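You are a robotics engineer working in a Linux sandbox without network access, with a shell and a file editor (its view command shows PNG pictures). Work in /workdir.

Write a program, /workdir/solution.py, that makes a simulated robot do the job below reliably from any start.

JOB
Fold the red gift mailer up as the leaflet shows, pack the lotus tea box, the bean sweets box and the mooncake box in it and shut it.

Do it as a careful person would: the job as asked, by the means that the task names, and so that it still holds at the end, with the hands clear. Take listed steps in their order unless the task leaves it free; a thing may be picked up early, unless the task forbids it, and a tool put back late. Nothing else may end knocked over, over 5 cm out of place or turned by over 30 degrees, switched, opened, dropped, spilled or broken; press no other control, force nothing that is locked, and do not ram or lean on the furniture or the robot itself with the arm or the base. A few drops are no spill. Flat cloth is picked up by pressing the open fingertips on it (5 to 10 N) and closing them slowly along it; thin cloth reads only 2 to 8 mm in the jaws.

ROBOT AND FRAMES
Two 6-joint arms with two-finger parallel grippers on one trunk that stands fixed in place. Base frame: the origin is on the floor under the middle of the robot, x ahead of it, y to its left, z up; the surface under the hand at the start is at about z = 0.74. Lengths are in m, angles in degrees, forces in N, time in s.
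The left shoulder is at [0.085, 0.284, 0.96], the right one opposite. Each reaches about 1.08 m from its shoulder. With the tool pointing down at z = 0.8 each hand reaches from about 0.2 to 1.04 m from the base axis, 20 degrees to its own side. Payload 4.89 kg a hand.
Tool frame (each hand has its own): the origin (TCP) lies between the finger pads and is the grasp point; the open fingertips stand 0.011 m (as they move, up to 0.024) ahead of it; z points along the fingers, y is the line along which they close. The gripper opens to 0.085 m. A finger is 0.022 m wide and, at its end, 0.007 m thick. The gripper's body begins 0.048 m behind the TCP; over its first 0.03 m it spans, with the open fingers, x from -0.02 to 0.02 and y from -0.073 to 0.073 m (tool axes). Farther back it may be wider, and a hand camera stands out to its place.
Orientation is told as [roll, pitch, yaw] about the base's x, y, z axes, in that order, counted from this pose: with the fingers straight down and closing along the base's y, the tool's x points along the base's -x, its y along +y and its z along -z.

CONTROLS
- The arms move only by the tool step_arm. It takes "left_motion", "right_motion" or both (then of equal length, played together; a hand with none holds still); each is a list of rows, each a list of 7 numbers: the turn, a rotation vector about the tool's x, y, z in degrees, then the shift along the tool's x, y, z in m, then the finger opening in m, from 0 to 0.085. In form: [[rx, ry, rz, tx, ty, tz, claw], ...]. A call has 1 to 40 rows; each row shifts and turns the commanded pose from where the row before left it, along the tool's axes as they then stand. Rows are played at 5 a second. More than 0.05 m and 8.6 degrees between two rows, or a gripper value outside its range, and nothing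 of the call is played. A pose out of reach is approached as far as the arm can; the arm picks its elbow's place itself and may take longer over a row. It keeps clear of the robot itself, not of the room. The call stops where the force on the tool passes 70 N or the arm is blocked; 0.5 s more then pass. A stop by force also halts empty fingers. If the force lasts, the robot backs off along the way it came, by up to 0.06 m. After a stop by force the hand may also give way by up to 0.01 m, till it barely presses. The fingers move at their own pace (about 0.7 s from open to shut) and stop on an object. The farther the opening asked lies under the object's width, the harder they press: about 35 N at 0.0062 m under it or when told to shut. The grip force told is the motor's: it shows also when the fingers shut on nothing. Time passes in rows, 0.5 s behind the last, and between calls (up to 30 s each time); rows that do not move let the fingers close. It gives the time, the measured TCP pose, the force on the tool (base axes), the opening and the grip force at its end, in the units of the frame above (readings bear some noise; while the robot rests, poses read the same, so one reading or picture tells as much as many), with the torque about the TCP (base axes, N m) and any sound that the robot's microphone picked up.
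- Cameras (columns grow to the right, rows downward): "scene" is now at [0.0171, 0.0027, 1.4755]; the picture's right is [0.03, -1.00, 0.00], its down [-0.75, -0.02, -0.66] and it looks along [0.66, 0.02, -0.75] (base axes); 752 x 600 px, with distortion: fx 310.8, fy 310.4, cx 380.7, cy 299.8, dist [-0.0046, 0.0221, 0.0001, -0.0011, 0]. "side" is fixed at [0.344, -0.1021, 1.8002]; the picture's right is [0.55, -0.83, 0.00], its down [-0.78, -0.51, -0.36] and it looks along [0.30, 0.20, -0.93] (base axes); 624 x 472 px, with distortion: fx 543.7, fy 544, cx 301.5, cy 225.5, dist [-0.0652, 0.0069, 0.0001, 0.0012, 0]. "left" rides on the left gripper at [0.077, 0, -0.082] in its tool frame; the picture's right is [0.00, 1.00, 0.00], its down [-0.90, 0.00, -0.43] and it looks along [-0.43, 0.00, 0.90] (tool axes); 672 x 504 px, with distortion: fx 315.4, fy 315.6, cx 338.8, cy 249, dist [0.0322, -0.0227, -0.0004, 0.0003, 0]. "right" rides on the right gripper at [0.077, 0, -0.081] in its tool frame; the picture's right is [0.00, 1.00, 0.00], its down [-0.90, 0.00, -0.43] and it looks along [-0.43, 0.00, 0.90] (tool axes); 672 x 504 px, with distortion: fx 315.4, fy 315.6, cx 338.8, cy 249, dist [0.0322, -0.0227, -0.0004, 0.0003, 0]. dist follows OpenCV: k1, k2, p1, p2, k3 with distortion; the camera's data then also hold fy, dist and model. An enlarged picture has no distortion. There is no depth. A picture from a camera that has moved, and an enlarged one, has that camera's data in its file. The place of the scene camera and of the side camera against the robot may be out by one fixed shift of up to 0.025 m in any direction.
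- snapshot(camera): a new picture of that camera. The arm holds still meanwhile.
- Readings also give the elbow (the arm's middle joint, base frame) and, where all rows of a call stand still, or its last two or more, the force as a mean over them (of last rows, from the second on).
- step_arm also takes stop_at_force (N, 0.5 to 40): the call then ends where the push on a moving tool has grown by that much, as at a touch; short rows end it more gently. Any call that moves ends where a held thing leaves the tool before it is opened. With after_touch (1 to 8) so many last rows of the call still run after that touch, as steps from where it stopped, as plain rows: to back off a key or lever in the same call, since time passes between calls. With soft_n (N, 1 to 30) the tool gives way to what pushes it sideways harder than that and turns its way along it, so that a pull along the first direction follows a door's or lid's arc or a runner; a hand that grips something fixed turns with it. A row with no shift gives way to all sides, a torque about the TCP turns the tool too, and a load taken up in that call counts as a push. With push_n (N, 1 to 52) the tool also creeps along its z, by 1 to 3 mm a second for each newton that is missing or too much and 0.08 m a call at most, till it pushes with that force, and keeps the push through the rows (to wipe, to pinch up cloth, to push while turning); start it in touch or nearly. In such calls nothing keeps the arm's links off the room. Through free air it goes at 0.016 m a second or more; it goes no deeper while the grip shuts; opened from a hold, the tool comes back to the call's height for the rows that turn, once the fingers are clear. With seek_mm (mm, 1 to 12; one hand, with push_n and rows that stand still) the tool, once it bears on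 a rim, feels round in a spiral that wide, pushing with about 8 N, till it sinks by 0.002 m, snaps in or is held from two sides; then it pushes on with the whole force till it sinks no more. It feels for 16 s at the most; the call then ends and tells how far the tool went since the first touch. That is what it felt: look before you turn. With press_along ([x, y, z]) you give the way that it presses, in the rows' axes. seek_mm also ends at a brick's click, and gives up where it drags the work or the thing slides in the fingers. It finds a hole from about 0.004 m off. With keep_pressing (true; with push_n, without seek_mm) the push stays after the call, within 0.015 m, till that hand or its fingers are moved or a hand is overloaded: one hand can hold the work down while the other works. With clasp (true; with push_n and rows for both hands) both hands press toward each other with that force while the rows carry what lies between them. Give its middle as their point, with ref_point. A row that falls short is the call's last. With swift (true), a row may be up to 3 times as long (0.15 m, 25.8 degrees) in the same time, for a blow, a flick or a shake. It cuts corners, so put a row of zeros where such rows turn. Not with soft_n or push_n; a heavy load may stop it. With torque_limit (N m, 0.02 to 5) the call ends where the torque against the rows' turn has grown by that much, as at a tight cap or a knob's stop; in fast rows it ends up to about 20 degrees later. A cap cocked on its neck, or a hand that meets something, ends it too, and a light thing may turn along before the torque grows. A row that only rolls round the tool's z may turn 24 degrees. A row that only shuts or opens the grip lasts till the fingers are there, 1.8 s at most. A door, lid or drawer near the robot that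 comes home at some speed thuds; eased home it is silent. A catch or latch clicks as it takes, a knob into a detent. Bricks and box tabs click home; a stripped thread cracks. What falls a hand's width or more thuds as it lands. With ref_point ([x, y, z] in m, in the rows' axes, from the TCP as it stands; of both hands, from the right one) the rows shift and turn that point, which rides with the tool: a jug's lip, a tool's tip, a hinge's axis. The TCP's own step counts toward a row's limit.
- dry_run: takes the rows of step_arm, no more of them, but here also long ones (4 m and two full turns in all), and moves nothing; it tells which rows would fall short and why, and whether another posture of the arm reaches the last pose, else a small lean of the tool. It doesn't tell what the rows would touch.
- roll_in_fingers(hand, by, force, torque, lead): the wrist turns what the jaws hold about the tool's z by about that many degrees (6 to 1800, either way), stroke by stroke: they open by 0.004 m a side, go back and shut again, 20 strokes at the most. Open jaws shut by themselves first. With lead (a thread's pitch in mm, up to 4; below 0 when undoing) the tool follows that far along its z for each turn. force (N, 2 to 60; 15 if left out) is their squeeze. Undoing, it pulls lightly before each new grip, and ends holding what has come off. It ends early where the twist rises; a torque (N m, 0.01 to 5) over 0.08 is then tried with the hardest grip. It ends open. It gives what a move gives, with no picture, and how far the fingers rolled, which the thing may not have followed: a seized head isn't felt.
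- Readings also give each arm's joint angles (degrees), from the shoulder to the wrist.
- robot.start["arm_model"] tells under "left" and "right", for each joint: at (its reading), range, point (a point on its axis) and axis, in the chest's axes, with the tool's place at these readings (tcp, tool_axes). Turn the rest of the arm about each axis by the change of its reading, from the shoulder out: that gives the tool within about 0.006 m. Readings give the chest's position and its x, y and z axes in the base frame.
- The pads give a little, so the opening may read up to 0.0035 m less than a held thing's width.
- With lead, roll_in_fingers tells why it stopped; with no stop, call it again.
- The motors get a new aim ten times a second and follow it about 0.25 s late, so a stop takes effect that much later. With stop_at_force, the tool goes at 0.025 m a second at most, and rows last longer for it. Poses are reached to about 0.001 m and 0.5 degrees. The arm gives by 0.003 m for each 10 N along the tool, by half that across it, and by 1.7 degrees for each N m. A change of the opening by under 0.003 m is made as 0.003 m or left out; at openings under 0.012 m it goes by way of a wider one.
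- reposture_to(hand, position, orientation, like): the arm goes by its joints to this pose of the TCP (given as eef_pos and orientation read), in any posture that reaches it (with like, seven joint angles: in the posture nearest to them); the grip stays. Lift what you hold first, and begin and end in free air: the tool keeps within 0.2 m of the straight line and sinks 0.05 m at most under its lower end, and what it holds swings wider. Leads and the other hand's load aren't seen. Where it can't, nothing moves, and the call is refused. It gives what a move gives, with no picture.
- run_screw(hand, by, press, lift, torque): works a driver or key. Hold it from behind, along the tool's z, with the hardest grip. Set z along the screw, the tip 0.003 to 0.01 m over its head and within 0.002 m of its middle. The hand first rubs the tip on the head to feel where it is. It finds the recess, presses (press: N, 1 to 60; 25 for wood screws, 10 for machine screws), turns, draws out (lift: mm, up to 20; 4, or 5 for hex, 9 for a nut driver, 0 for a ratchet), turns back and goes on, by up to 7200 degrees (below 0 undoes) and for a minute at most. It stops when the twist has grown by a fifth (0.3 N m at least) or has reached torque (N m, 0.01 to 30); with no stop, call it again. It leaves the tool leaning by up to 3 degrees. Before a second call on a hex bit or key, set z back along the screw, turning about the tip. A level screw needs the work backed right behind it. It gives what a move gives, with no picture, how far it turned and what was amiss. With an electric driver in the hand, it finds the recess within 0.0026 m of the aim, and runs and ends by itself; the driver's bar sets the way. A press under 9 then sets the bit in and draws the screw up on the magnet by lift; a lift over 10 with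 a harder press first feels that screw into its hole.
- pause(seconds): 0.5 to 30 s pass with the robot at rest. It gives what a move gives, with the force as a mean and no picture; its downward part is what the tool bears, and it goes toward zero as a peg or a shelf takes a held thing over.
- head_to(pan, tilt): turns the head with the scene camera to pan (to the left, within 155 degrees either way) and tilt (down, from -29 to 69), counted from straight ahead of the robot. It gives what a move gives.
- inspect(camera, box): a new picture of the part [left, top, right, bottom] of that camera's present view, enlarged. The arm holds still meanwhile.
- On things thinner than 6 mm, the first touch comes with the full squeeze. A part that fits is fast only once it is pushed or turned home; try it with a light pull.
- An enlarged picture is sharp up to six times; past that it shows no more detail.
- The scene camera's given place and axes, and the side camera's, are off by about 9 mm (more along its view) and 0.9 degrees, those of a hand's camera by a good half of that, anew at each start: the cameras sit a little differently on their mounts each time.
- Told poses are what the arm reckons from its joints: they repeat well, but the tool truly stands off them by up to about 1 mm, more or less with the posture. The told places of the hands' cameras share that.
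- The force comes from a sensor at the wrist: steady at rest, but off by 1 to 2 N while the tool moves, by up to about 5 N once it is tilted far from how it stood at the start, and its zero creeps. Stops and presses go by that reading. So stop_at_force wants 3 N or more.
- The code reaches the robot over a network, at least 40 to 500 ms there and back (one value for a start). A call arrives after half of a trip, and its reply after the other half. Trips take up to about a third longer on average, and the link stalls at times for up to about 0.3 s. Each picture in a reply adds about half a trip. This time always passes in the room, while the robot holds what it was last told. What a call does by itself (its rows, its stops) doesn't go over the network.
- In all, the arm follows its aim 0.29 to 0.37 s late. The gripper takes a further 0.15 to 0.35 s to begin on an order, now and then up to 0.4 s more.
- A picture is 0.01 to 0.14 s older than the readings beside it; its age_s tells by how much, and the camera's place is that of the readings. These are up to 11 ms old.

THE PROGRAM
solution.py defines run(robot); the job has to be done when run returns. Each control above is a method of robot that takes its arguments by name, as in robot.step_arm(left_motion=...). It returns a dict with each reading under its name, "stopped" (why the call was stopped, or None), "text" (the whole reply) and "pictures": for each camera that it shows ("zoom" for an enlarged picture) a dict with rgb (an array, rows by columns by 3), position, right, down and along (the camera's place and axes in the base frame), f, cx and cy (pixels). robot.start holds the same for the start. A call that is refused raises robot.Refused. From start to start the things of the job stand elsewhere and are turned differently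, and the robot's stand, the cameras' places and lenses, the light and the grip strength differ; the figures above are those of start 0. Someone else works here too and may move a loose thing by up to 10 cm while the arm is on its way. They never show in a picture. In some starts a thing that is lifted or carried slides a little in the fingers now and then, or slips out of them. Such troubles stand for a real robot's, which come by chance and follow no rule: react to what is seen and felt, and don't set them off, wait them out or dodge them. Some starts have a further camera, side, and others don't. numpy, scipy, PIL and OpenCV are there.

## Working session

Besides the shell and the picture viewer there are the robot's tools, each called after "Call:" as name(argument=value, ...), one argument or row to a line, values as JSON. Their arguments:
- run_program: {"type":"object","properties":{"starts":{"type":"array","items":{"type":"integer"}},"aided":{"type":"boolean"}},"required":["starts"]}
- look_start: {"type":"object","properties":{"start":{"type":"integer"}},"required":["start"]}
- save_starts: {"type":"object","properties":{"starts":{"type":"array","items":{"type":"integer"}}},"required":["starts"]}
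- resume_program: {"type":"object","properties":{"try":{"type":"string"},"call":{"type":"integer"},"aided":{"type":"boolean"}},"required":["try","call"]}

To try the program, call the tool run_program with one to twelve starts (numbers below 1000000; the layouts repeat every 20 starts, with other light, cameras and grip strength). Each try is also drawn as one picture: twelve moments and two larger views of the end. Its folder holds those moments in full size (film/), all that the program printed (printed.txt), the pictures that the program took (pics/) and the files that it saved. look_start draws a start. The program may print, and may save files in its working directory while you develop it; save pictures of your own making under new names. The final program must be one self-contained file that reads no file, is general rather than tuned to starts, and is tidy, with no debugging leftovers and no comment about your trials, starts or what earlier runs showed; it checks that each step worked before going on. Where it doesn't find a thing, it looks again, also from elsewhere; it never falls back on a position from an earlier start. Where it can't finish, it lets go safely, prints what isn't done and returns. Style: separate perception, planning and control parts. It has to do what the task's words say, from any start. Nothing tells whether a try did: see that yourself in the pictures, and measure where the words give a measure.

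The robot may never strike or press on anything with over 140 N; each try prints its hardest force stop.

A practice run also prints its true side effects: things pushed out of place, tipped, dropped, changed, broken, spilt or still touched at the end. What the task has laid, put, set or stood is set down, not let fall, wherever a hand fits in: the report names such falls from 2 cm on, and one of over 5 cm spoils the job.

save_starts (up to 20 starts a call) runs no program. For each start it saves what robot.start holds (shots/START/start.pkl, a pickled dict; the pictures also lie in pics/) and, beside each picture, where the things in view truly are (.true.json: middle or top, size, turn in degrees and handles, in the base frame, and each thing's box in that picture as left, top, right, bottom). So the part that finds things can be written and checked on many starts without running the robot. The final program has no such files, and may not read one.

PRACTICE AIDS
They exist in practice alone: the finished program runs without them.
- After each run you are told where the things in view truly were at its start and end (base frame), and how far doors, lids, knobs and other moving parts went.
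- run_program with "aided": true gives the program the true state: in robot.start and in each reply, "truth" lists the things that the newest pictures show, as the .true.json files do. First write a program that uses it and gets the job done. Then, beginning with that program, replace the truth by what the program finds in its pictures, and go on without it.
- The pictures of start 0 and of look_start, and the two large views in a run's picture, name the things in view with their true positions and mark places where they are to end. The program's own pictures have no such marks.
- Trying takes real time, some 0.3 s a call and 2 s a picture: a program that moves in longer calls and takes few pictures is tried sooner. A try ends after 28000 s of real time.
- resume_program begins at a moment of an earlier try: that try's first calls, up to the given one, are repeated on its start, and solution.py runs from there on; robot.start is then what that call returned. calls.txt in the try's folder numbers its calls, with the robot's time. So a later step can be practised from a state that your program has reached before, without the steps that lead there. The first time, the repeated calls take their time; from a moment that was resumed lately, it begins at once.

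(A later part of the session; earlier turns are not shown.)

```bash
cd /workdir; cat src/a_head.py src/b_model.py src/d_plan.py
```

```text
"""Fold the red gift mailer, pack three boxes in it and shut it.

Lengths are in mm and angles in degrees.  The mailer's own frame has its origin
on the table under the middle of its floor, y toward the lid and z up.
"""
from functools import cached_property, partial

import cv2
import numpy as np
from scipy.spatial.transform import Rotation

LEFT, RIGHT = -1, 1
HAND_NAME = {LEFT: "left", RIGHT: "right"}


class Trouble(Exception):
    """A step did not work out."""


def sin(a):
    return np.sin(np.radians(a))


def cos(a):
    return np.cos(np.radians(a))


def wrap(a, period=360):
    return (a + period / 2) % period - period / 2


def turn(axis, angle):
    return cv2.Rodrigues(np.radians(np.multiply(axis, float(angle))))[0]


def turn_z(angle):
    return np.array([[cos(angle), -sin(angle), 0], [sin(angle), cos(angle), 0], [0, 0, 1]])


def steps(first, last, most):
    """Values from first to last, both included, at most `most` apart."""
    return np.linspace(first, last, max(1, int(np.ceil(abs(last - first) / most))) + 1)


def blend(x, *knots):
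    """The piecewise linear function through the knots (x, value), at x."""
    xs = [k[0] for k in knots]
    values = np.array([k[1] for k in knots], float)
    if values.ndim == 1:
        return np.interp(x, xs, values)
    return np.array([np.interp(x, xs, column) for column in values.T])


# ---------------------------------------------------------------- hand poses
#
# A pose is [x, y, z, camera, lean x, lean y, gap]: the point midway between the
# fingertips, the azimuth of the hand's camera side, the angles by which the hand's
# body leans toward x and toward y, and the opening.

TOOL_DOWN = np.diag([-1.0, 1.0, -1.0])
FINGER_HALF_WIDTH, FINGER_THICKNESS = 11.0, 7.0


def tool_axes(pose):
    return turn((-pose[5], pose[4], 0), 1) @ turn_z(pose[3] + 180) @ TOOL_DOWN


def tip_ahead(gap):
    """How far the fingertips stand ahead of the TCP."""
    return np.sqrt(57.5 ** 2 - (gap / 2 - 5.7) ** 2) - 33


def tcp_of(pose):
    return pose[:3] - tool_axes(pose)[:, 2] * tip_ahead(pose[6])


def pose_at(point, camera, lean=(0, 0), gap=0):
    return np.array([*point, camera, *lean, gap], float)


def pose_pushing(point, way, camera, lean=(0, 0), gap=0):
    """The pose whose fingertips, pushing along `way`, just touch a plane through `point`."""
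    pose = pose_at(point, camera, lean, gap)
    x, y, _ = np.abs(np.dot(way, tool_axes(pose)))
    pose[:3] -= np.multiply(way, FINGER_HALF_WIDTH * x + (gap / 2 + FINGER_THICKNESS) * y)
    return pose


def pose_with_finger(point, which, camera, lean=(0, 0), gap=0, outer=False):
    """The pose that puts the pad's end (or the back) of the finger on the side `which` at `point`."""
    pose = pose_at(point, camera, lean, gap)
    across = tool_axes(pose)[:, 1]
    pose[:3] -= across * np.sign(across @ which) * (gap / 2 + outer * FINGER_THICKNESS)
    return pose


def pose_touching(point, way, which, camera, lean=(0, 0), gap=0):
    """Like pose_pushing, for the one finger on the side `which`."""
    pose = pose_at(point, camera, lean, gap)
    axes = tool_axes(pose)
    x, y, _ = np.abs(np.dot(way, axes))
    pose[:3] -= np.multiply(way, FINGER_HALF_WIDTH * x + FINGER_THICKNESS / 2 * y)
    pose[:3] -= axes[:, 1] * np.sign(axes[:, 1] @ which) * (gap + FINGER_THICKNESS) / 2
    return pose


def shifted(pose, x=0, y=0, z=0):
    return pose + [x, y, z, 0, 0, 0, 0]


def swung(pose, pivot, axis, angle):
    """The pose, turned as a whole about the level axis through `pivot`."""
    swing = turn(axis, angle)
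    return pose_from(pivot + swing @ (pose[:3] - pivot), swing @ tool_axes(pose), pose[6])


def pose_from(point, axes, gap):
    body = -axes[:, 2]
    lean = body[:2] / max(np.hypot(*body[:2]), 1e-9) * np.degrees(np.arccos(min(body[2], 1)))
    camera = turn((-lean[1], lean[0], 0), -1) @ axes[:, 0]
    return pose_at(point, np.degrees(np.arctan2(camera[1], camera[0])), lean, gap)


def with_gap(pose, gap):
    return np.array([*pose[:6], gap])


def opened(pose, gap):
    """The pose after the fingers alone have moved, whose tips draw back as they open."""
    return with_gap(shifted(pose, *tool_axes(pose)[:, 2] * (tip_ahead(gap) - tip_ahead(pose[6]))), gap)


class Frame:
    """A frame standing on the table; mirrored, it lets one plan serve both sides."""

    def __init__(self, origin, yaw, side=RIGHT):
        self.origin, self.yaw, self.side = np.array(origin, float), yaw, side
        self.axes = turn_z(yaw) * [side, 1, 1]

    def seen_from(self, side):
        return Frame(self.origin, self.yaw, side)

    def point(self, local):
        return self.origin + np.asarray(local) @ self.axes.T

    def local(self, point):
        return (np.asarray(point) - self.origin) @ self.axes

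    def __call__(self, pose):
        """A pose, or a list of them, in the base frame."""
        if isinstance(pose, list):
            return [self(p) for p in pose]
        camera = self.yaw + (pose[3] if self.side == RIGHT else 180 - pose[3])
        return pose_at(self.point(pose[:3]), camera, self.axes[:2, :2] @ pose[4:6], pose[6])


# --------------------------------------------------------- the mailer's model

CARD = 2.9
HALF_DEPTH, HALF_WIDTH, HEIGHT = 56.6, 93.3, 62.9


class Panel:
    """A convex piece of the flat blank, hinged to its parent about `axis` through `pivot`."""

    def __init__(self, parent, pivot, axis, outline):
        self.parent, self.pivot, self.axis = parent, np.array([*pivot, 0.0]), np.array([*axis, 0.0])
        self.outline = np.array([(x, y, 0) for x, y in outline], float)
        runs = np.roll(self.outline, -1, 0) - self.outline
        normals = np.cross(runs, (0, 0, 1)) / np.linalg.norm(runs, axis=1)[:, None]
        self.normals = normals * np.sign(normals[0] @ (self.outline[0] - self.outline.mean(0)))
        self.reaches = (self.normals * self.outline).sum(1)
        marks = [(corner + run * u, normal) for corner, run, normal in zip(self.outline, runs, self.normals)
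                 for n in [int(np.linalg.norm(run) / 4)] for u in (np.arange(n) + 1) / (n + 1)]
        marks = [(p, normal) for p, normal in marks if abs(p[0]) > 14 or p[1] > -110]    # not at the thumb notch
        self.rim, self.rim_normals = map(np.array, zip(*marks))


def blank_panels():
    def both(half):
        return half + [(-x, y) for x, y in reversed(half)]

    panels = {
        "floor": Panel(None, (0, 0), (1, 0), both([(93.3, -56.6), (93.3, 56.6)])),
        "front wall": Panel("floor", (0, -56.6), (-1, 0), both([(91.4, -56.6), (91.4, -119.5)])),
        "back wall": Panel("floor", (0, 56.6), (1, 0), both([(91.4, 56.6), (91.4, 119.7)])),
        "lid": Panel("back wall", (0, 119.7), (1, 0), both([(83.3, 119.7), (83.3, 229.4)])),
        "tuck flap": Panel("lid", (0, 229.4), (1, 0), both(
            [(78, 229.4), (78, 264), (76.3, 272.7), (71.6, 279.9), (64.4, 284.6), (56, 286.3)])),
    }
    ear = [(90, 59.9), (139, 59.9), (143, 63), (143, 101.5), (117, 116), (90, 118)]
    wing = [(82, 123), (92, 124.5), (103, 130), (114, 139), (125, 152), (136.5, 169), (136.5, 204), (82, 223)]
    for side, name in HAND_NAME.items():
        for part, parent, outline in (
                ("front ear", "front wall", [(x, -y) for x, y in ear]),
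                ("back ear", "back wall", ear),
                ("lid wing", "lid", wing),
                ("outer wall", "floor", [(93.3, -58), (156.2, -58), (156.2, 58), (93.3, 58)]),
                ("wall top", f"{name} outer wall", [(156.2, -54.3), (163.1, -54), (163.1, 54), (156.2, 54.3)]),
                ("inner wall", f"{name} wall top", [(163.1, -54), (224.6, -51), (224.6, 51), (163.1, 54)])):
            outline = [(side * x, y) for x, y in outline]
            panels[f"{name} {part}"] = Panel(parent, outline[0], (0, -side), outline)
    return panels


PANELS = blank_panels()
SLOTS = np.array([(sx * 87.2, sy * y, 0) for sx in (-1, 1) for sy in (-1, 1) for y in steps(22, 38, 4)])


def placed_panels(state):
    """Axes and offset of each panel, which take the flat blank's points to the base frame.

    The state holds x, y, z (of the table) and yaw, and the angle of each panel's crease.
    """
    placed = {"floor": (turn_z(state["yaw"]), np.array([state["x"], state["y"], state["z"] + CARD / 2]))}
    for name, panel in PANELS.items():
        if panel.parent:
            axes, offset = placed[panel.parent]
            fold = turn(panel.axis, state[name])
            placed[name] = axes @ fold, offset + axes @ (panel.pivot - fold @ panel.pivot)
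    return placed


def covers(state, points, margin):
    """Which of the points lie within about `margin` of the flat blank."""
    flat = Frame((state["x"], state["y"], 0), state["yaw"]).local(points)
    return np.any([(flat @ panel.normals.T <= panel.reaches + margin).all(-1) for panel in PANELS.values()], 0)


LOTUS, BEAN, MOONCAKE = "lotus tea box", "bean sweets box", "mooncake box"
BOX_SIZE = {LOTUS: (45, 80, 20), BEAN: (40, 75, 18), MOONCAKE: (52, 52, 22)}
CUBE = np.array([(x, y, z) for x in (-0.5, 0.5) for y in (-0.5, 0.5) for z in (0, 1)])


class Box(Frame):
    """A box as it stands: its frame lies under its middle, and `size` goes along that frame's axes."""

    def __init__(self, x, y, z, yaw, size):
        super().__init__((x, y, z), yaw)
        self.size = size
        self.symmetry = 90 if size[0] == size[1] else 180

    def corners(self):
        return self.point(CUBE * self.size)

    def lies_flat(self):
        return self.size[2] == min(self.size)

    def agrees_with(self, other):
        return (self.size == other.size and np.linalg.norm(self.origin - other.origin) < 3
                and abs(wrap(self.yaw - other.yaw, self.symmetry)) < 5)


# ------------------------------------------------------------------ planning
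#
# Poses at the mailer are planned in its own frame and for its right side.  Card springs
# back by about a third, so each crease is folded well past the angle that it is to keep.

DOWN = np.array([0.0, 0.0, -1.0])
STAND_BY = pose_at((170, -60, 170), -90, (25, 0), 85)
OVER_FLOOR = pose_at((0, -10, 100), -90, gap=85)
DRAG_PIVOT = (0, 10, 0)
OVERHANG = 42                # of the front wall over the table's edge, where a finger gets under it
OUTER_FACE = 72              # of the packed boxes, which leaves the lid's wings room beside them
FIST = 12                    # half the thickness of the shut fingers, at a box's height
WING_PEAKS = (156, 164)      # to which a wing is folded at first, and again if it springs back too far
REACH_CENTRE = {LEFT: np.array([85, 420]), RIGHT: np.array([85, -420])}


def pressing(x, y, camera, lean, gap=0):
    return pose_pushing((x, y, CARD), DOWN, camera, lean, gap)


def edge_place(table):
    """Where the mailer's front wall stands out over the table's edge."""
    return Frame(table.point((0, HALF_DEPTH + HEIGHT - OVERHANG, 0)), table.yaw)


def work_place(table):
    """Where both hands get at the mailer from all sides."""
    return Frame(table.point((0, max(80, 578 - table.origin[0]), 0)), table.yaw)


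def next_place(mailer, table, goal):
    """The goal or, while the blank has far to turn, a place on the way that keeps it near the edge."""
    def far_end(yaw):
        return max((panel.outline @ turn_z(yaw - table.yaw)[1]).max() for panel in PANELS.values())

    error = wrap(goal.yaw - mailer.yaw)
    if abs(error) < 40:
        return goal
    yaw = mailer.yaw + np.clip(error, -55, 55)
    x, y, _ = table.local(mailer.origin)
    depth = 430 - max(far_end(yaw), far_end(mailer.yaw))
    return Frame(table.point((0, depth, 0)), mailer.yaw if y > depth + 70 or abs(x) > 60 else yaw)


def drag_stroke(mailer, table, goal):
    """The paths of the two fingertips that drag the card to the goal, allowing for their slip."""
    first = table.yaw + np.clip(wrap(mailer.yaw - table.yaw), -35, 35)
    error = wrap(goal.yaw - mailer.yaw)
    if abs(wrap(mailer.yaw - table.yaw)) > 35:
        first = table.yaw - 0.6 * error
    start, end = mailer.point(DRAG_PIVOT), goal.point(DRAG_PIVOT)
    frames = [Frame(start + 1.12 * (end - start) * u, first + 1.2 * error * u) for u in steps(0, 1, 0.125)]
    return {hand: [f.seen_from(hand)(pressing(110, 0, -90, (15, 0))) for f in frames] for hand in HAND_NAME}


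def in_the_way(points, state, table, margin=0):
    """Which boxes standing at the points the blank or the folding hands would run into."""
    middle = table.point((0, 200, 0))
    way = table.point((0, 150, 0))[:2] - (state["x"], state["y"])
    swept = [covers({**state, "x": state["x"] + u * way[0], "y": state["y"] + u * way[1]}, points, 50 + margin)
             for u in steps(0, 1, 0.2)]
    return np.any(swept, 0) | (np.linalg.norm((points - middle)[..., :2], axis=-1) < 360 + margin)


def parking_spots(box, others, state, table):
    """Places out of the way on the box's side of the table, the nearest first."""
    side = np.sign(table.local(box.origin)[0])
    spots = table.point([(side * x, y, 0) for x in steps(380, 580, 20) for y in steps(100, 400, 20)])
    free = ~in_the_way(spots, state, table, 30) & (spots[:, 0] < 820)
    for other in others:
        free &= np.linalg.norm(spots - other.origin, axis=1) > 125
    return sorted(spots[free], key=lambda spot: np.linalg.norm(spot - box.origin))


def reaching(hand, point, camera, gap):
    """A pose from above, leaning about the fingers' closing line as far as the arm's reach asks."""
    out = point[:2] - REACH_CENTRE[hand]
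    side = np.array([cos(camera), sin(camera)])
    share = side @ out / np.linalg.norm(out)
    lean = np.clip((np.linalg.norm(out) + 0.2 * (point[2] - 740) - 855) / 4.3 / max(abs(share), 0.5), 0, 25)
    return pose_at(point, camera, -np.sign(share) * lean * side, gap)


def grasp(hand, box, height):
    """The pose that holds a box by its long sides, with the fingertips `height` above its underside."""
    camera = box.yaw + 90 + box.symmetry * round((90 + 15 * hand - box.yaw) / box.symmetry)
    return reaching(hand, box.point((0, 0, height)), camera, box.size[0] - 3.3)


def regrasped(pose, spot, camera):
    """The pose that stands the box held in `pose` on another spot, with the camera turned to `camera`."""
    return pose_at(spot, camera, turn_z(camera - pose[3])[:2, :2] @ pose[4:6], pose[6])


def way_over_wall(side, x, height):
    """Where the fingertips go that bring a box, held `height` above its underside, low over a side wall to x."""
    over = HEIGHT + 14 + height
    return [(side * 240, -20, over), (side * 42, 0, over), (x, 2, max(30 + height, 38))]


def has_room(box, mailer):
    """Whether the hand fits round a long box that lies in the mailer."""
    return (box.lies_flat() and box.symmetry == 180 and abs(mailer.local(box.origin)[0]) < 26
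            and abs(wrap(box.yaw - mailer.yaw, 180)) < 15)


def levering(z):
    """On the overhanging front wall: pressed down, it lifts the lid's end off the table."""
    return pose_pushing((-30, -106, z), DOWN, 180, (-15, 0))


def under_lid(angle, x=54, r=203):
    way = np.array([0, -sin(angle), cos(angle)])
    point = np.array([x, HALF_DEPTH + r * cos(angle), CARD / 2 + r * sin(angle)])
    return pose_pushing(point, way, 190, blend(angle, (30, (68, 14)), (100, (50, 0)), (146, (48, 14))))


def under_front_wall(angle, r=50):
    way = np.array([0, sin(angle), cos(angle)])
    point = np.array([-24, -HALF_DEPTH - r * cos(angle), CARD / 2 + r * sin(angle)]) - way * CARD / 2
    lean = blend(angle, (20, (-12, -35)), (90, (-25, -12)))
    return pose_with_finger(point, (0, -1, 0), 180, lean, blend(angle, (20, 60), (70, 34)))


def behind_ear(end, wall, angle, r=38):
    """`end` is -1 for the front ear and 1 for the back one, and `wall` the angle of its wall."""
    way = np.array([-sin(angle), -end * cos(angle), 0])
    crease = np.array([90, end * (HALF_DEPTH + 22 * cos(wall)), 16])
    point = crease + [r * cos(angle), -end * r * sin(angle), 0] - way * CARD / 2
    return pose_pushing(point, way, -90, blend(angle, (-5, (48, 0)), (45, (40, -22 * (end > 0)))))


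# Leans of the front and the back wall.  Leaning in, they would bar a side wall's way;
# leaning out far, they would lift it with their ears.
NEARLY_UPRIGHT = np.array([5.2, 3.0])


def on_ears(leans):
    """A fingertip on each ear's upper edge, with the front and the back wall leaning out by `leans`."""
    y = HALF_DEPTH + 56.6 * sin(leans) - 32 * cos(leans)
    z = CARD / 2 + 56.6 * cos(leans) + 32 * sin(leans)
    return pose_at((92, (y[1] - y[0]) / 2, z.mean()), 0, (0, 0), y.sum() - 2 * FINGER_THICKNESS)


def pinching_far_side(tilt=0):
    """Holding the other side's ears or wall, with the mailer tilted up about that side's foot."""
    return swung(pose_at((-90, 7, 16), -90, (0, -22)), np.array([-HALF_WIDTH, 0, 0]), (0, -1, 0), tilt)


def under_side(angle):
    r = blend(angle, (0, 119), (20, 112), (90, 106))
    way = np.array([-sin(angle), 0, cos(angle)])
    point = np.array([HALF_WIDTH + r * cos(angle), 0, CARD / 2 + r * sin(angle)]) - way * CARD / 2
    return pose_pushing(point, way, -90, (blend(angle, (20, 56), (90, 35)), 0), blend(angle, (40, 0), (90, 60)))


def over_side(angle, r=41):
    """The inner finger rolls the inner wall over the ears, while the outer one comes down outside."""
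    way = np.array([-sin(angle), 0, cos(angle)])
    point = np.array([HALF_WIDTH - 5 + r * cos(angle), 0, HEIGHT + 3 + r * sin(angle)]) - way * CARD / 2
    pose = pose_with_finger(point, (-1, 0, 0), -90, (blend(angle, (90, 35), (180, 8), (215, 0)), 0), 60)
    across = tool_axes(pose)[:, 1]
    return shifted(pose, *across * np.sign(across[0]) * blend(angle, (150, 7), (190, 0)))


def outside_wall(angle, lean, gap, r=52):
    """The outer fingertip on a side wall that has sprung back half rolled."""
    point = (HALF_WIDTH + r * cos(angle) + CARD / 2, 0, CARD / 2 + r * sin(angle))
    return pose_with_finger(point, (1, 0, 0), -90, (lean, 0), gap)


def astride_side(lean, gap, depth=32):
    """The outer pad on the side wall's top, `depth` above its tip, with the hand leaning in.

    As the jaws close and the hand rights itself, the inner finger rises.  It thereby
    lifts the inner wall, whose tabs would otherwise wedge on the floor.
    """
    top = np.array([HALF_WIDTH + CARD / 2, 0, HEIGHT + CARD])
    return swung(pose_at(top - (max(gap, 9.5) / 2, 0, depth), -90, gap=gap), top, (0, -1, 0), lean)


ON_SIDE = pose_at((HALF_WIDTH - 3.5, 0, HEIGHT + CARD), -90)
ROUND_SIDE = pose_at((HALF_WIDTH, 0, 30), -90, gap=64)


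def behind_wing(angle, r=31):
    """One fingertip sweeps the wing round, while the other goes behind the lid to back it."""
    crease = np.array([82, HALF_DEPTH + 3, 102])
    way = np.array([-sin(angle), -cos(angle), 0])
    give = blend(angle, (-10, 0), (20, 16), (55, 16), (95, 6), (125, 0))     # of the lid, pulled forward
    point = crease + [r * cos(angle), -r * sin(angle) - give, 0] - way * CARD / 2
    front = pose_touching(point, way, (0, -1, 0), 0, (55, 0))[1]
    gap = blend(angle, (30, 0), (70, 1)) * (crease[1] + CARD / 2 + blend(angle, (110, 8), (140, 0)) - front)
    return pose_touching(point, way, (0, -1, 0), 0, (55, 0), max(gap, 0))


def holding_tuck(angle, gap=0, back=0):
    crease = np.array([0, HALF_DEPTH + 4, CARD / 2 + 172.8])
    pose = pose_at(crease + (22 + back * sin(25), 0, 30 + back * cos(25)), 0, (25, 0), gap)
    return swung(pose, crease, (1, 0, 0), angle)


LID_HINGE = np.array([0, HALF_DEPTH, CARD / 2 + 63.1])
BACKSTOP = pose_pushing((0, HALF_DEPTH - 1.5, 45), (0, -1, 0), 135, (-40, 28))


def on_tuck(lid, tuck, r=30):
    """The front fingertip on the tuck flap, which it keeps bent in while it brings the lid down."""
    way = -turn((1, 0, 0), lid + tuck)[:, 1]
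    point = LID_HINGE + turn((1, 0, 0), lid) @ (0, 0, 109.7) + turn((1, 0, 0), lid + tuck) @ (0, CARD / 2, r)
    give = blend(tuck, (60, 0), (100, 3.5))                                  # of the arms and the back wall
    return pose_touching(point + (0, give, 0), way, (0, -1, 0), 0, (0, -blend(lid, (15, 0), (69, 22))), 46)


def on_lid(lid, gap):
    """The rear fingertip on the lid."""
    point = LID_HINGE + turn((1, 0, 0), lid) @ (0, CARD / 2, 66)
    lean = (0, -blend(lid, (72, 18), (78, 5)))
    return pose_touching(point, -turn((1, 0, 0), lid)[:, 1], (0, 1, 0), 0, lean, gap)
```

```bash
cd /workdir; cat src/e_control.py; cat dev/x_dev.py 2>/dev/null || cat src/x_dev.py; ls dev; cat /tmp/r2.py
```

```text
# ------------------------------------------------------------------- control

CAMERA_AZIMUTH_FROM = {LEFT: -30, RIGHT: -330}   # each wrist turns through 360 degrees from here


class Arms:
    """Plays paths of poses on the two arms and keeps their latest readings."""

    def __init__(self, robot):
        self.robot = robot
        self.reading = robot.start
        self.clicks = 0
        self.aim = {hand: self.pose(hand) for hand in HAND_NAME}

    def read(self, hand, what):
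        return np.array(self.reading[f"{HAND_NAME[hand]}_{what}"], float)

    def force(self, hand):
        return self.read(hand, "wrist_force")

    def pose(self, hand):
        axes = Rotation.from_euler("xyz", self.read(hand, "orientation"), degrees=True).as_matrix() @ TOOL_DOWN
        gap = float(np.clip(self.read(hand, "width") * 1000, 0, 85))
        tip = self.read(hand, "eef_pos") * 1000 + axes[:, 2] * tip_ahead(gap)
        return self.unwound(hand, pose_from(tip, axes, gap))

    @staticmethod
    def unwound(hand, pose):
        pose = np.array(pose, float)
        pose[3] = (pose[3] - CAMERA_AZIMUTH_FROM[hand]) % 360 + CAMERA_AZIMUTH_FROM[hand]
        return pose

    def adopt_measured(self, hand):
        self.aim[hand] = opened(self.pose(hand), self.aim[hand][6])

    def trim(self):
        """With both hands in free air, take up the small offset between their aims and their places."""
        for hand in HAND_NAME:
            tcp = self.read(hand, "eef_pos") * 1000
            self.aim[hand][:3] += 0.7 * (tcp - tcp_of(self.aim[hand]))
            if np.abs(self.pose(hand)[3:6] - self.aim[hand][3:6]).max() > 0.7:
                self.adopt_measured(hand)

    def press(self, contacts, force):
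        """Press the fingertips, now just above the poses {hand: pose}, on what lies there."""
        free = {hand: self.force(hand)[2] for hand in contacts}
        depth = {hand: force / 2.6 for hand in contacts}
        for _ in range(3):
            self.go({hand: shifted(pose, z=-depth[hand]) for hand, pose in contacts.items()}, step=5)
            missing = {hand: force - (self.force(hand)[2] - free[hand]) for hand in contacts}
            if all(abs(value) < 0.2 * force + 0.5 for value in missing.values()):
                return
            depth = {hand: depth[hand] + np.clip(missing[hand] / 2.8, -4, 4) for hand in contacts}
        if max(missing.values()) > 0.5 * force:
            raise Trouble("a hand does not bear on the mailer")

    def grip(self, hand, gap):
        """Move the fingers alone."""
        self.go({hand: [opened(self.aim[hand], gap)] * 3})

    def holds(self, hand, width):
        return abs(self.pose(hand)[6] - width) < 2.2 and self.read(hand, "grip_force") > 1.5

    def move(self, paths, step=45, carrying=False, **options):
        """Move the hands together along {hand: poses}, `step` mm a row at most.

        Card that leaves the fingers ends a call too, which matters only when `carrying`.
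        Returns why the move was cut short, or None.
        """
        rows = self.sampled(paths, step)
        retries = 0 if carrying else 3
        while len(next(iter(rows.values()))):
            motions = {HAND_NAME[h] + "_motion": self.encoded(h, poses[:40]) for h, poses in rows.items()}
            self.reading = self.robot.step_arm(**motions, **options)
            self.clicks += self.reading["text"].count("click")
            why = self.reading["stopped"] or ("out of reach" if "out of reach" in self.reading["text"] else None)
            if why:
                for hand in rows:
                    self.adopt_measured(hand)
                if "held thing left" not in why or not retries:
                    return why
                retries -= 1
                done = max(np.linalg.norm(p[:40, :3] - self.aim[h][:3], axis=1).argmin() for h, p in rows.items())
                rows = self.sampled({h: list(p[min(done + 1, len(p) - 1):]) for h, p in rows.items()}, step)
                continue
            for hand, poses in rows.items():
                self.aim[hand] = poses[:40][-1]
            rows = {hand: poses[40:] for hand, poses in rows.items()}
        return None

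    def go(self, paths, step=45, **options):
        """Like move, for a move that must not be cut short."""
        why = self.move(paths, step, **options)
        if why:
            raise Trouble(f"a move was cut short: {why}")

    def sampled(self, paths, step):
        paths = {h: [self.unwound(h, p) for p in (path if isinstance(path, list) else [path])]
                 for h, path in paths.items()}
        count = max(map(len, paths.values()))
        paths = {h: [self.aim[h]] + path + path[-1:] * (count - len(path)) for h, path in paths.items()}
        rows = {hand: [] for hand in paths}
        for i in range(count):
            n = 1
            for path in paths.values():
                change = path[i + 1] - path[i]
                swing = np.hypot(change[3], np.hypot(*change[4:6])) + 0.3 * min(abs(change[3]), np.hypot(*change[4:6]))
                shift = max(np.linalg.norm(change[:3]), np.linalg.norm(tcp_of(path[i + 1]) - tcp_of(path[i])))
                n = max(n, int(np.ceil(shift / step)), int(np.ceil(swing / 7.5)), int(np.ceil(abs(change[6]) / 22)))
            lagging = any(abs(path[i + 1][6] - path[i][6]) > 25 for path in paths.values())    # the fingers do
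            for hand, path in paths.items():
                rows[hand] += list(np.linspace(path[i], path[i + 1], n + 1)[1:]) + [path[i + 1]] * (3 * lagging)
        return {hand: np.array(poses) for hand, poses in rows.items()}

    def encoded(self, hand, poses):
        rows, before = [], self.aim[hand]
        for pose in poses:
            axes = tool_axes(before)
            swing = Rotation.from_matrix(axes.T @ tool_axes(pose)).as_rotvec(degrees=True)
            shift = (tcp_of(pose) - tcp_of(before)) @ axes / 1000
            rows.append([float(v) for v in (*swing, *shift, np.clip(pose[6] / 1000, 0, 0.085))])
            before = pose
        return rows

    def wait(self, seconds):
        self.reading = self.robot.pause(seconds=seconds)


# ---- development only
import os, builtins, time, pickle
try: SID=int(os.getcwd().split('start')[-1].split('_')[0])
except Exception: SID=0
_log=open('log.txt','w'); _full=open('full.txt','w')
def print(*a,**k): builtins.print(*a,file=_log,flush=True); builtins.print(*a,file=_full,flush=True)
ab=lambda k:''.join(w[0] for w in k.split()) if ' ' in k else k
class Spy:
    def __init__(s,robot):
        s.r=robot; s.sim=type(robot).__name__ in('Sim','Kin'); s.old={}; s.old2={}; s.start=robot.start; s.Refused=robot.Refused; s.T={}; s.n=0; s.notes=[]; s.all=[]; s.last=robot.start; s.note(robot.start); s.job=None; s.pics=[]; s.fmax=0
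    def note(s,r):
        for t in r.get('truth') or []: s.T[t['name'].replace('red gift mailer ','')]=t
        s.seen=[t['name'].replace('red gift mailer ','') for t in r.get('truth') or []]
        if 'left_eef_pos' in r:
            s.last=r
            if s.n:
                s.notes=[l[:200] for l in r['text'].split('\n') if not l.startswith(('t:','left_','right_','chest','head pan')) and 'joints allow' not in l and 'picture' not in l]; s.all+=s.notes
                s.fmax=max(s.fmax,*[np.linalg.norm(r[h+'_wrist_force']) for h in('left','right')])
        return r
    def __getattr__(s,k):
        f=getattr(s.r,k)
        def g(**a):
            s.n+=1; r=s.note(f(**a))
            if k=='snapshot': s.pics=(s.pics+[(a['camera'],r['pictures'].get(a['camera']))])[-2:]
            if k in('step_arm','pause') and s.job: builtins.print(s.line(),*s.notes,file=_full,flush=True)
            return r
        return g
    def frame(s):
        m=s.T.get('red gift mailer'); return Frame((m['centre'][0]*1000,m['centre'][1]*1000,740),m['yaw']) if m else s.job.sight.mailer()
    def angles(s): return {k:t['now'] for k,t in s.T.items() if 'now' in t}
    def changed(s,old):
        ch={k:round(v) for k,v in s.angles().items() if abs(v-old.get(k,0))>1.5}; old.update(ch); return ' '.join(f'{ab(k)}{v}' for k,v in ch.items())
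    def where(s):
        F=s.frame(); m=s.T.get('red gift mailer',{}); return f"@{F.origin[0]:.0f},{F.origin[1]:.0f},{F.yaw:.0f}"+(f" tilt{m['tilt']:.0f}" if m.get('tilt') else '')
    def line(s):
        F=s.frame(); o=[]; a=s.job.arms; keep=a.reading; a.reading=s.last
        for h in (LEFT,RIGHT):
            t=F.local(a.pose(h)[:3])
            if t[2]<160 or np.hypot(*t[:2])<150: o.append(f"{'LR'[h>0]} {t[0]:.0f},{t[1]:.0f},{t[2]:.1f} F"+','.join(f'{x:.0f}' for x in a.force(h)@F.axes)+(f" w{a.pose(h)[6]:.0f}" if a.pose(h)[6]>1.5 else ''))
        a.reading=keep; return f"#{s.n} t{s.last['t']:.0f} "+' | '.join(o)+' '+s.where()+' '+s.changed(s.old)
    def box(s,name):
        t=s.T[name]; return Box(t['centre'][0]*1000,t['centre'][1]*1000,740,t['yaw'],BOX_SIZE[name])
    def boxes(s):
        F=s.frame(); return ' '.join(f"{n[0]}:{F.local(s.box(n).origin)[0]:.0f},{F.local(s.box(n).origin)[1]:.0f},{s.T[n]['centre'][2]*1000-740:.0f},{wrap(s.box(n).yaw-F.yaw,90):.0f}" for n in BOX_SIZE if n in s.T)
class TruthSight(Sight):
    def sync(s):
        F=s.robot.frame(); s.state.update(s.robot.angles(),x=F.origin[0],y=F.origin[1],yaw=F.yaw); s.table=Frame((s.robot.r.edge*1000,0,740),-90); return True
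    def picture(s,camera): s.robot.snapshot(camera=camera)
    def glance(s): return s.sync()
    def calibrate(s,p): return s.sync()
    def look(s,e): s.robot.snapshot(camera='left'); return s.sync()
    def find_box(s,name,p):
        b=s.boxes[name]=s.robot.box(name); b.origin[2]+=CARD*s.inside(b); return b
    def packed_box(s,name,p):
        b=s.find_box(name,p); b=s.boxes[name]=b if s.inside(b) else None; return b
SUP=[0]; _fm=fit_mailer
def fit_mailer(*a):
    SUP[0]=_fm(*a); return SUP[0]
def devjob(robot):
    global bare
    s=Spy(robot); J=s.job=Job(s); V=J.sight
    if s.sim: V=J.sight=TruthSight(s); bare=lambda *a:True
    else:
        look,fb,cal=V.look,V.find_box,V.calibrate
        def dump(tag,**k): pickle.dump(dict(pics=dict(s.pics),truth=dict(s.T),seen=s.seen,mounts=V.mounts,**k),open(f'{tag}_{s.n:03d}.pkl','wb'))
        def lk(e):
            st=dict(V.state); fx=set(V.fixed); r=look(e); dump('look',state=st,fixed=fx,expected=e); F=s.frame(); A=s.angles(); er=(V.mailer().origin-F.origin)[:2]; ey=wrap(V.state['yaw']-F.yaw)
            bad=[k for k in PANELS if k in s.seen and k not in V.fixed and abs(V.state[k]-A[k])>4]
            t=f"  look {r} {SUP[0]:.2f} {er.round(1)} {ey:.1f} "+' '.join(f"{ab(k)}{V.state[k]:.0f}"+(f"({A[k]:.0f})" if k in s.seen else '') for k in dict.fromkeys([*e,*bad]))
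            print(t) if not r or np.hypot(*er)>2.5 or abs(ey)>1.5 or bad or not s.T else builtins.print(t,file=_full); return r
        def fbx(n,p):
            b=fb(n,p); dump('box',name=n,state=dict(V.state)); er=(b.origin-s.box(n).origin)[:2] if b and n in s.T else None
            t=f'  box {n[:4]} '+(f'{b.origin.round()} {b.yaw:.0f} {b.size} err {er if er is None else er.round(1)}' if b else 'none')
            print(t) if not b or er is not None and np.hypot(*er)>4 else builtins.print(t,file=_full); return b
        pb=V.packed_box
        def pbx(n,p):
            b=pb(n,p); dump('box',name=n,state=dict(V.state)); er=(b.origin-s.box(n).origin)[:2] if b and n in s.T else None
            t=f'  packed {n[:4]} '+(f'{V.mailer().local(b.origin).round()} {b.size} err {er if er is None else er.round(1)}' if b else 'none')
            print(t) if not b or er is not None and np.hypot(*er)>4 else builtins.print(t,file=_full); return b
        V.packed_box=pbx
        def cl(p):
            r=cal(p); print('  calib',r,(V.mailer().origin-s.frame().origin).round(1),'edge',V.table.origin[0].round(1),round(V.table.yaw,1)); return r
        V.look,V.find_box,V.calibrate=lk,fbx,cl
    def logged(what,f):
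        def g():
            r='X'; builtins.print('--',what,file=_full)
            try: r=f(); return r
            finally:
                notes=dict.fromkeys(' '.join(s.all).split(' ')) if s.sim else dict.fromkeys(n[:110] for n in s.all if 'click' not in n)
                print(f"#{s.n} t{s.last['t']:.0f} {what.split(' the ')[1][:14]}: {r} F{s.fmax:.0f}",s.where(),s.changed(s.old2),s.boxes() if 'box' in what or 'shut' in what else '',*notes); s.all=[]; s.fmax=0
        return g
    J.to_do=[(w,logged(w,f)) for w,f in J.to_do]; return J
def run(robot):
    J=devjob(robot)
    try: tune(J); J.work()
    except (Trouble,robot.Refused) as e: print('STOP',e); J.let_go()
    print('left to do',len(J.to_do)); J.arms.wait(20); print('end',J.robot.angles().get('lid'),J.robot.angles().get('tuck flap'))
def tune(J): pass
build.py
cam.py
e1.py
e2.py
e3.py
e4.py
e5.py
e6.py
e7.py
geo0.py
lib0.py
logs.sh
mkres.py
off.py
sids.py
sim.py
st.py
vt.py
x1.py
x2.py
x3.py
x4.py
x5.py
x6.py
x7.py
x_dev.py
x_res.py
x_truth.py
import re,sys,glob
for f in sorted(glob.glob(sys.argv[1]+'/full.txt')):
    A={}; step=None; out=[]
    for l in open(f):
        if l.startswith('--'):
            step=l; k='r' if 'right' in l else 'l'; mx=0; row=None; passes=0; clicked=False
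        if not l.startswith('#'): continue
        body=l.split('@')[-1]; A.update({a:int(b) for a,b in re.findall(r' ([a-z]+)(-?\d+)(?= |$)',body)})
        if step and 'roll' in step:
            H='R' if k=='r' else 'L'
            mx=max(mx,A.get(k+'wt',0))
            if row is None and A.get(k+'wt',0)>60: row=f"{k}: {A['fw']}/{A['bw']}"
            m=re.search(H+r' \S+ F\S+ w(\d+)',l)
            if m and 51<=int(m[1])<=54: passes+=1
            if 'click' in l and not re.search(r': (True|False|X) F',l): row+=f" click{re.search(H+r' \S+ F\S+,(\S+)',l)[1]}({A['fw']}/{A['bw']})"
            if re.search(r': (True|False|X) F',l): out.append(f"{row} p{passes} max{mx} end{A[k+'wt']} {A['fw']}/{A['bw']}")
    print(f.split('_')[1][5:7],' | '.join(out[:3]))
```

```bash
cd /workdir; awk '/^-- roll the right/{c++} c==1' runs/027_start64/full.txt | cut -c1-170 | head -70
```

```text
-- roll the right wall over its ears
#147 t270 R 92,-1,72.7 F-1,0,-0 w69 @587,0,-89 
#148 t271 R 92,-2,63.4 F1,-1,5 w70 @587,0,-89 
#149 t272 R 92,-1,62.7 F-0,-0,8 w70 @587,0,-89 
#150 t274 R 91,-2,60.8 F0,-0,6 w62 @587,0,-89 bw80 fw81
#151 t276 R 92,-2,59.6 F1,0,6 w54 @587,0,-89 bw82 fw84
#152 t282 R 92,-2,57.8 F0,0,5 w45 @587,0,-89 bw86 fw88
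#153 t284 R 92,-3,57.6 F1,0,6 w44 @587,0,-89 bw81 lid-1
#154 t287 L -89,7,16.3 F0,1,0 w30 | R 92,-3,57.6 F0,0,6 w44 @587,0,-89 
#155 t289 L -89,5,16.7 F0,0,0 w3 | R 92,-1,57.6 F0,0,6 w44 @587,0,-90 lbe90 lfe90
#156 t294 L -89,6,16.7 F-0,1,-0 w3 | R 244,1,35.2 F-1,1,0 @587,0,-90 
#157 t296 L -90,6,17.0 F0,0,-0 w3 | R 242,2,10.2 F-2,1,0 @586,1,-90 tilt6 low6
#158 t298 L -90,6,16.9 F0,-0,-1 w3 | R 210,1,10.0 F-1,1,-0 @586,1,-90 tilt6 
#159 t299 L -90,6,17.1 F-0,1,1 w3 | R 192,2,53.4 F-1,0,-1 @586,0,-90 tilt1 low1 riw7 rwt8 row26
#160 t301 L -90,5,17.0 F-0,1,1 w3 | R 165,1,86.2 F-1,0,-1 w24 @587,0,-90 tilt1 row54
#161 t303 L -90,5,17.0 F-0,1,0 w3 | R 125,0,108.2 F0,0,-0 w60 @587,0,-90 tilt1 row83 rbe88 rfe89
#162 t304 L -88,5,16.9 F-2,1,0 w3 | R 105,-0,87.2 F1,0,2 w60 @587,2,-90 riw13 rwt18 row90 rbe90
#163 t306 L -88,5,16.9 F-1,1,0 w3 | R 91,-0,78.3 F1,0,2 w60 @587,2,-90 rwt46
#164 t308 L -88,5,16.8 F-1,1,1 w3 | R 81,-0,65.6 F1,1,3 w61 @587,2,-90 riw22 rwt64
#165 t309 L -88,5,16.8 F-1,0,0 w3 | R 81,-0,53.5 F0,-1,3 w61 @587,2,-90 riw44
#166 t310 L -89,5,16.8 F-0,0,0 w3 | R 86,-1,42.3 F-1,0,3 w60 @587,1,-90 riw65
#167 t312 L -89,5,16.7 F0,1,0 w3 | R 74,-1,32.2 F-0,-0,1 w52 @587,1,-90 riw71
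#168 t314 L -89,5,16.8 F1,0,0 w3 | R 82,-0,30.8 F0,0,1 w45 @587,1,-90 riw79 rwt68 row88
#169 t316 L -90,6,16.7 F1,0,0 w3 | R 86,0,31.4 F-0,1,0 w36 @586,0,-90 riw88
#170 t317 L -89,5,16.7 F1,0,1 w3 | R 88,0,33.0 F0,-0,-1 w24 @587,0,-90 riw97 row90
#171 t319 L -89,5,16.7 F1,0,-0 w3 | R 88,0,34.8 F0,0,0 w16 @587,0,-90 riw109 rwt61
#172 t321 L -89,5,16.5 F1,-1,0 w3 | R 90,-1,34.5 F-1,0,-0 w9 @587,0,-90 riw118
#173 t323 L -89,6,16.5 F0,-1,1 w3 | R 88,-0,34.6 F0,0,1 w14 @586,0,-90 riw110 rwt59
#174 t324 L -89,5,16.5 F1,0,0 w3 | R 88,-0,21.1 F-0,1,2 w14 @587,0,-90 riw112 rwt61
#175 t326 L -89,5,16.5 F0,0,0 w3 | R 90,-0,20.6 F-0,0,0 w9 @587,0,-90 riw118
#176 t328 L -89,5,16.5 F0,-0,1 w3 | R 88,-1,19.9 F-0,0,1 w14 @587,0,-90 riw114 rwt59
#177 t329 L -89,5,16.5 F0,0,0 w3 | R 88,-0,13.6 F-0,0,2 w14 @587,0,-90 
#178 t330 L -89,5,16.5 F0,0,0 w3 | R 90,-1,12.6 F-1,0,0 w9 @587,0,-90 riw119 rwt61
#179 t331 L -89,5,16.5 F1,0,0 w3 | R 88,-1,12.0 F-1,0,1 w14 @587,0,-90 riw115 rwt59
#180 t333 L -89,5,16.5 F0,-0,0 w3 | R 88,-1,13.0 F-1,1,1 w31 @587,0,-90 riw107
#181 t336 L -89,7,16.5 F0,-0,0 w3 | R 94,-3,96.4 F-0,1,-0 w65 @587,0,-89 riw68 rwt38 row52 rbe81 rfe85
#182 t338 L -89,7,16.5 F1,-0,1 w3 | R 90,-1,71.5 F0,0,1 @587,0,-89 riw74 rwt40
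#183 t339 L -89,7,16.5 F1,1,-0 w3 | R 88,-2,67.8 F-1,-3,15 @587,0,-89 riw76 rbe83
#184 t340 L -89,7,16.5 F0,-0,0 w3 | R 90,-2,95.5 F-1,-0,-0 @587,0,-89 riw68 rwt38 rbe81
#185 t341 L -89,7,16.5 F0,0,0 w3 | R 90,-1,71.1 F-0,0,0 @587,0,-89 riw75 rwt40 row50
#186 t342 L -89,7,16.5 F1,0,0 w3 | R 88,-2,67.6 F-2,-3,22 @587,0,-89 riw78 rbe84
#187 t343 L -89,7,16.5 F0,-0,0 w3 | R 90,-2,95.5 F-0,0,-1 @587,0,-89 riw68 rwt38 rbe81
#188 t344 L -89,7,16.5 F0,-0,0 w3 | R 90,-2,71.2 F-0,0,1 @587,0,-89 riw75 rwt40
#189 t346 L -89,7,16.5 F1,1,0 w3 | R 87,-2,67.1 F-2,-7,29 @587,0,-89 riw80 rwt37 rbe85
#190 t347 L -89,7,16.5 F0,0,-0 w3 | R 90,-2,95.2 F-0,0,0 @587,0,-89 riw68 rbe81
#191 t350 L -90,-34,125.8 F1,0,0 w30 | R 119,-32,137.0 F-1,0,-0 @587,0,-89 lbe80 lfe85 fw79
#192 t352  @587,0,-89 
  look True 0.63 [-1.4 -0.8] -0.6 row51(50) fw73 bw75
#194 t352 right wall ove: False F30 @587,0,-89 bw82 riw68 fw79 rwt37 row50 
```

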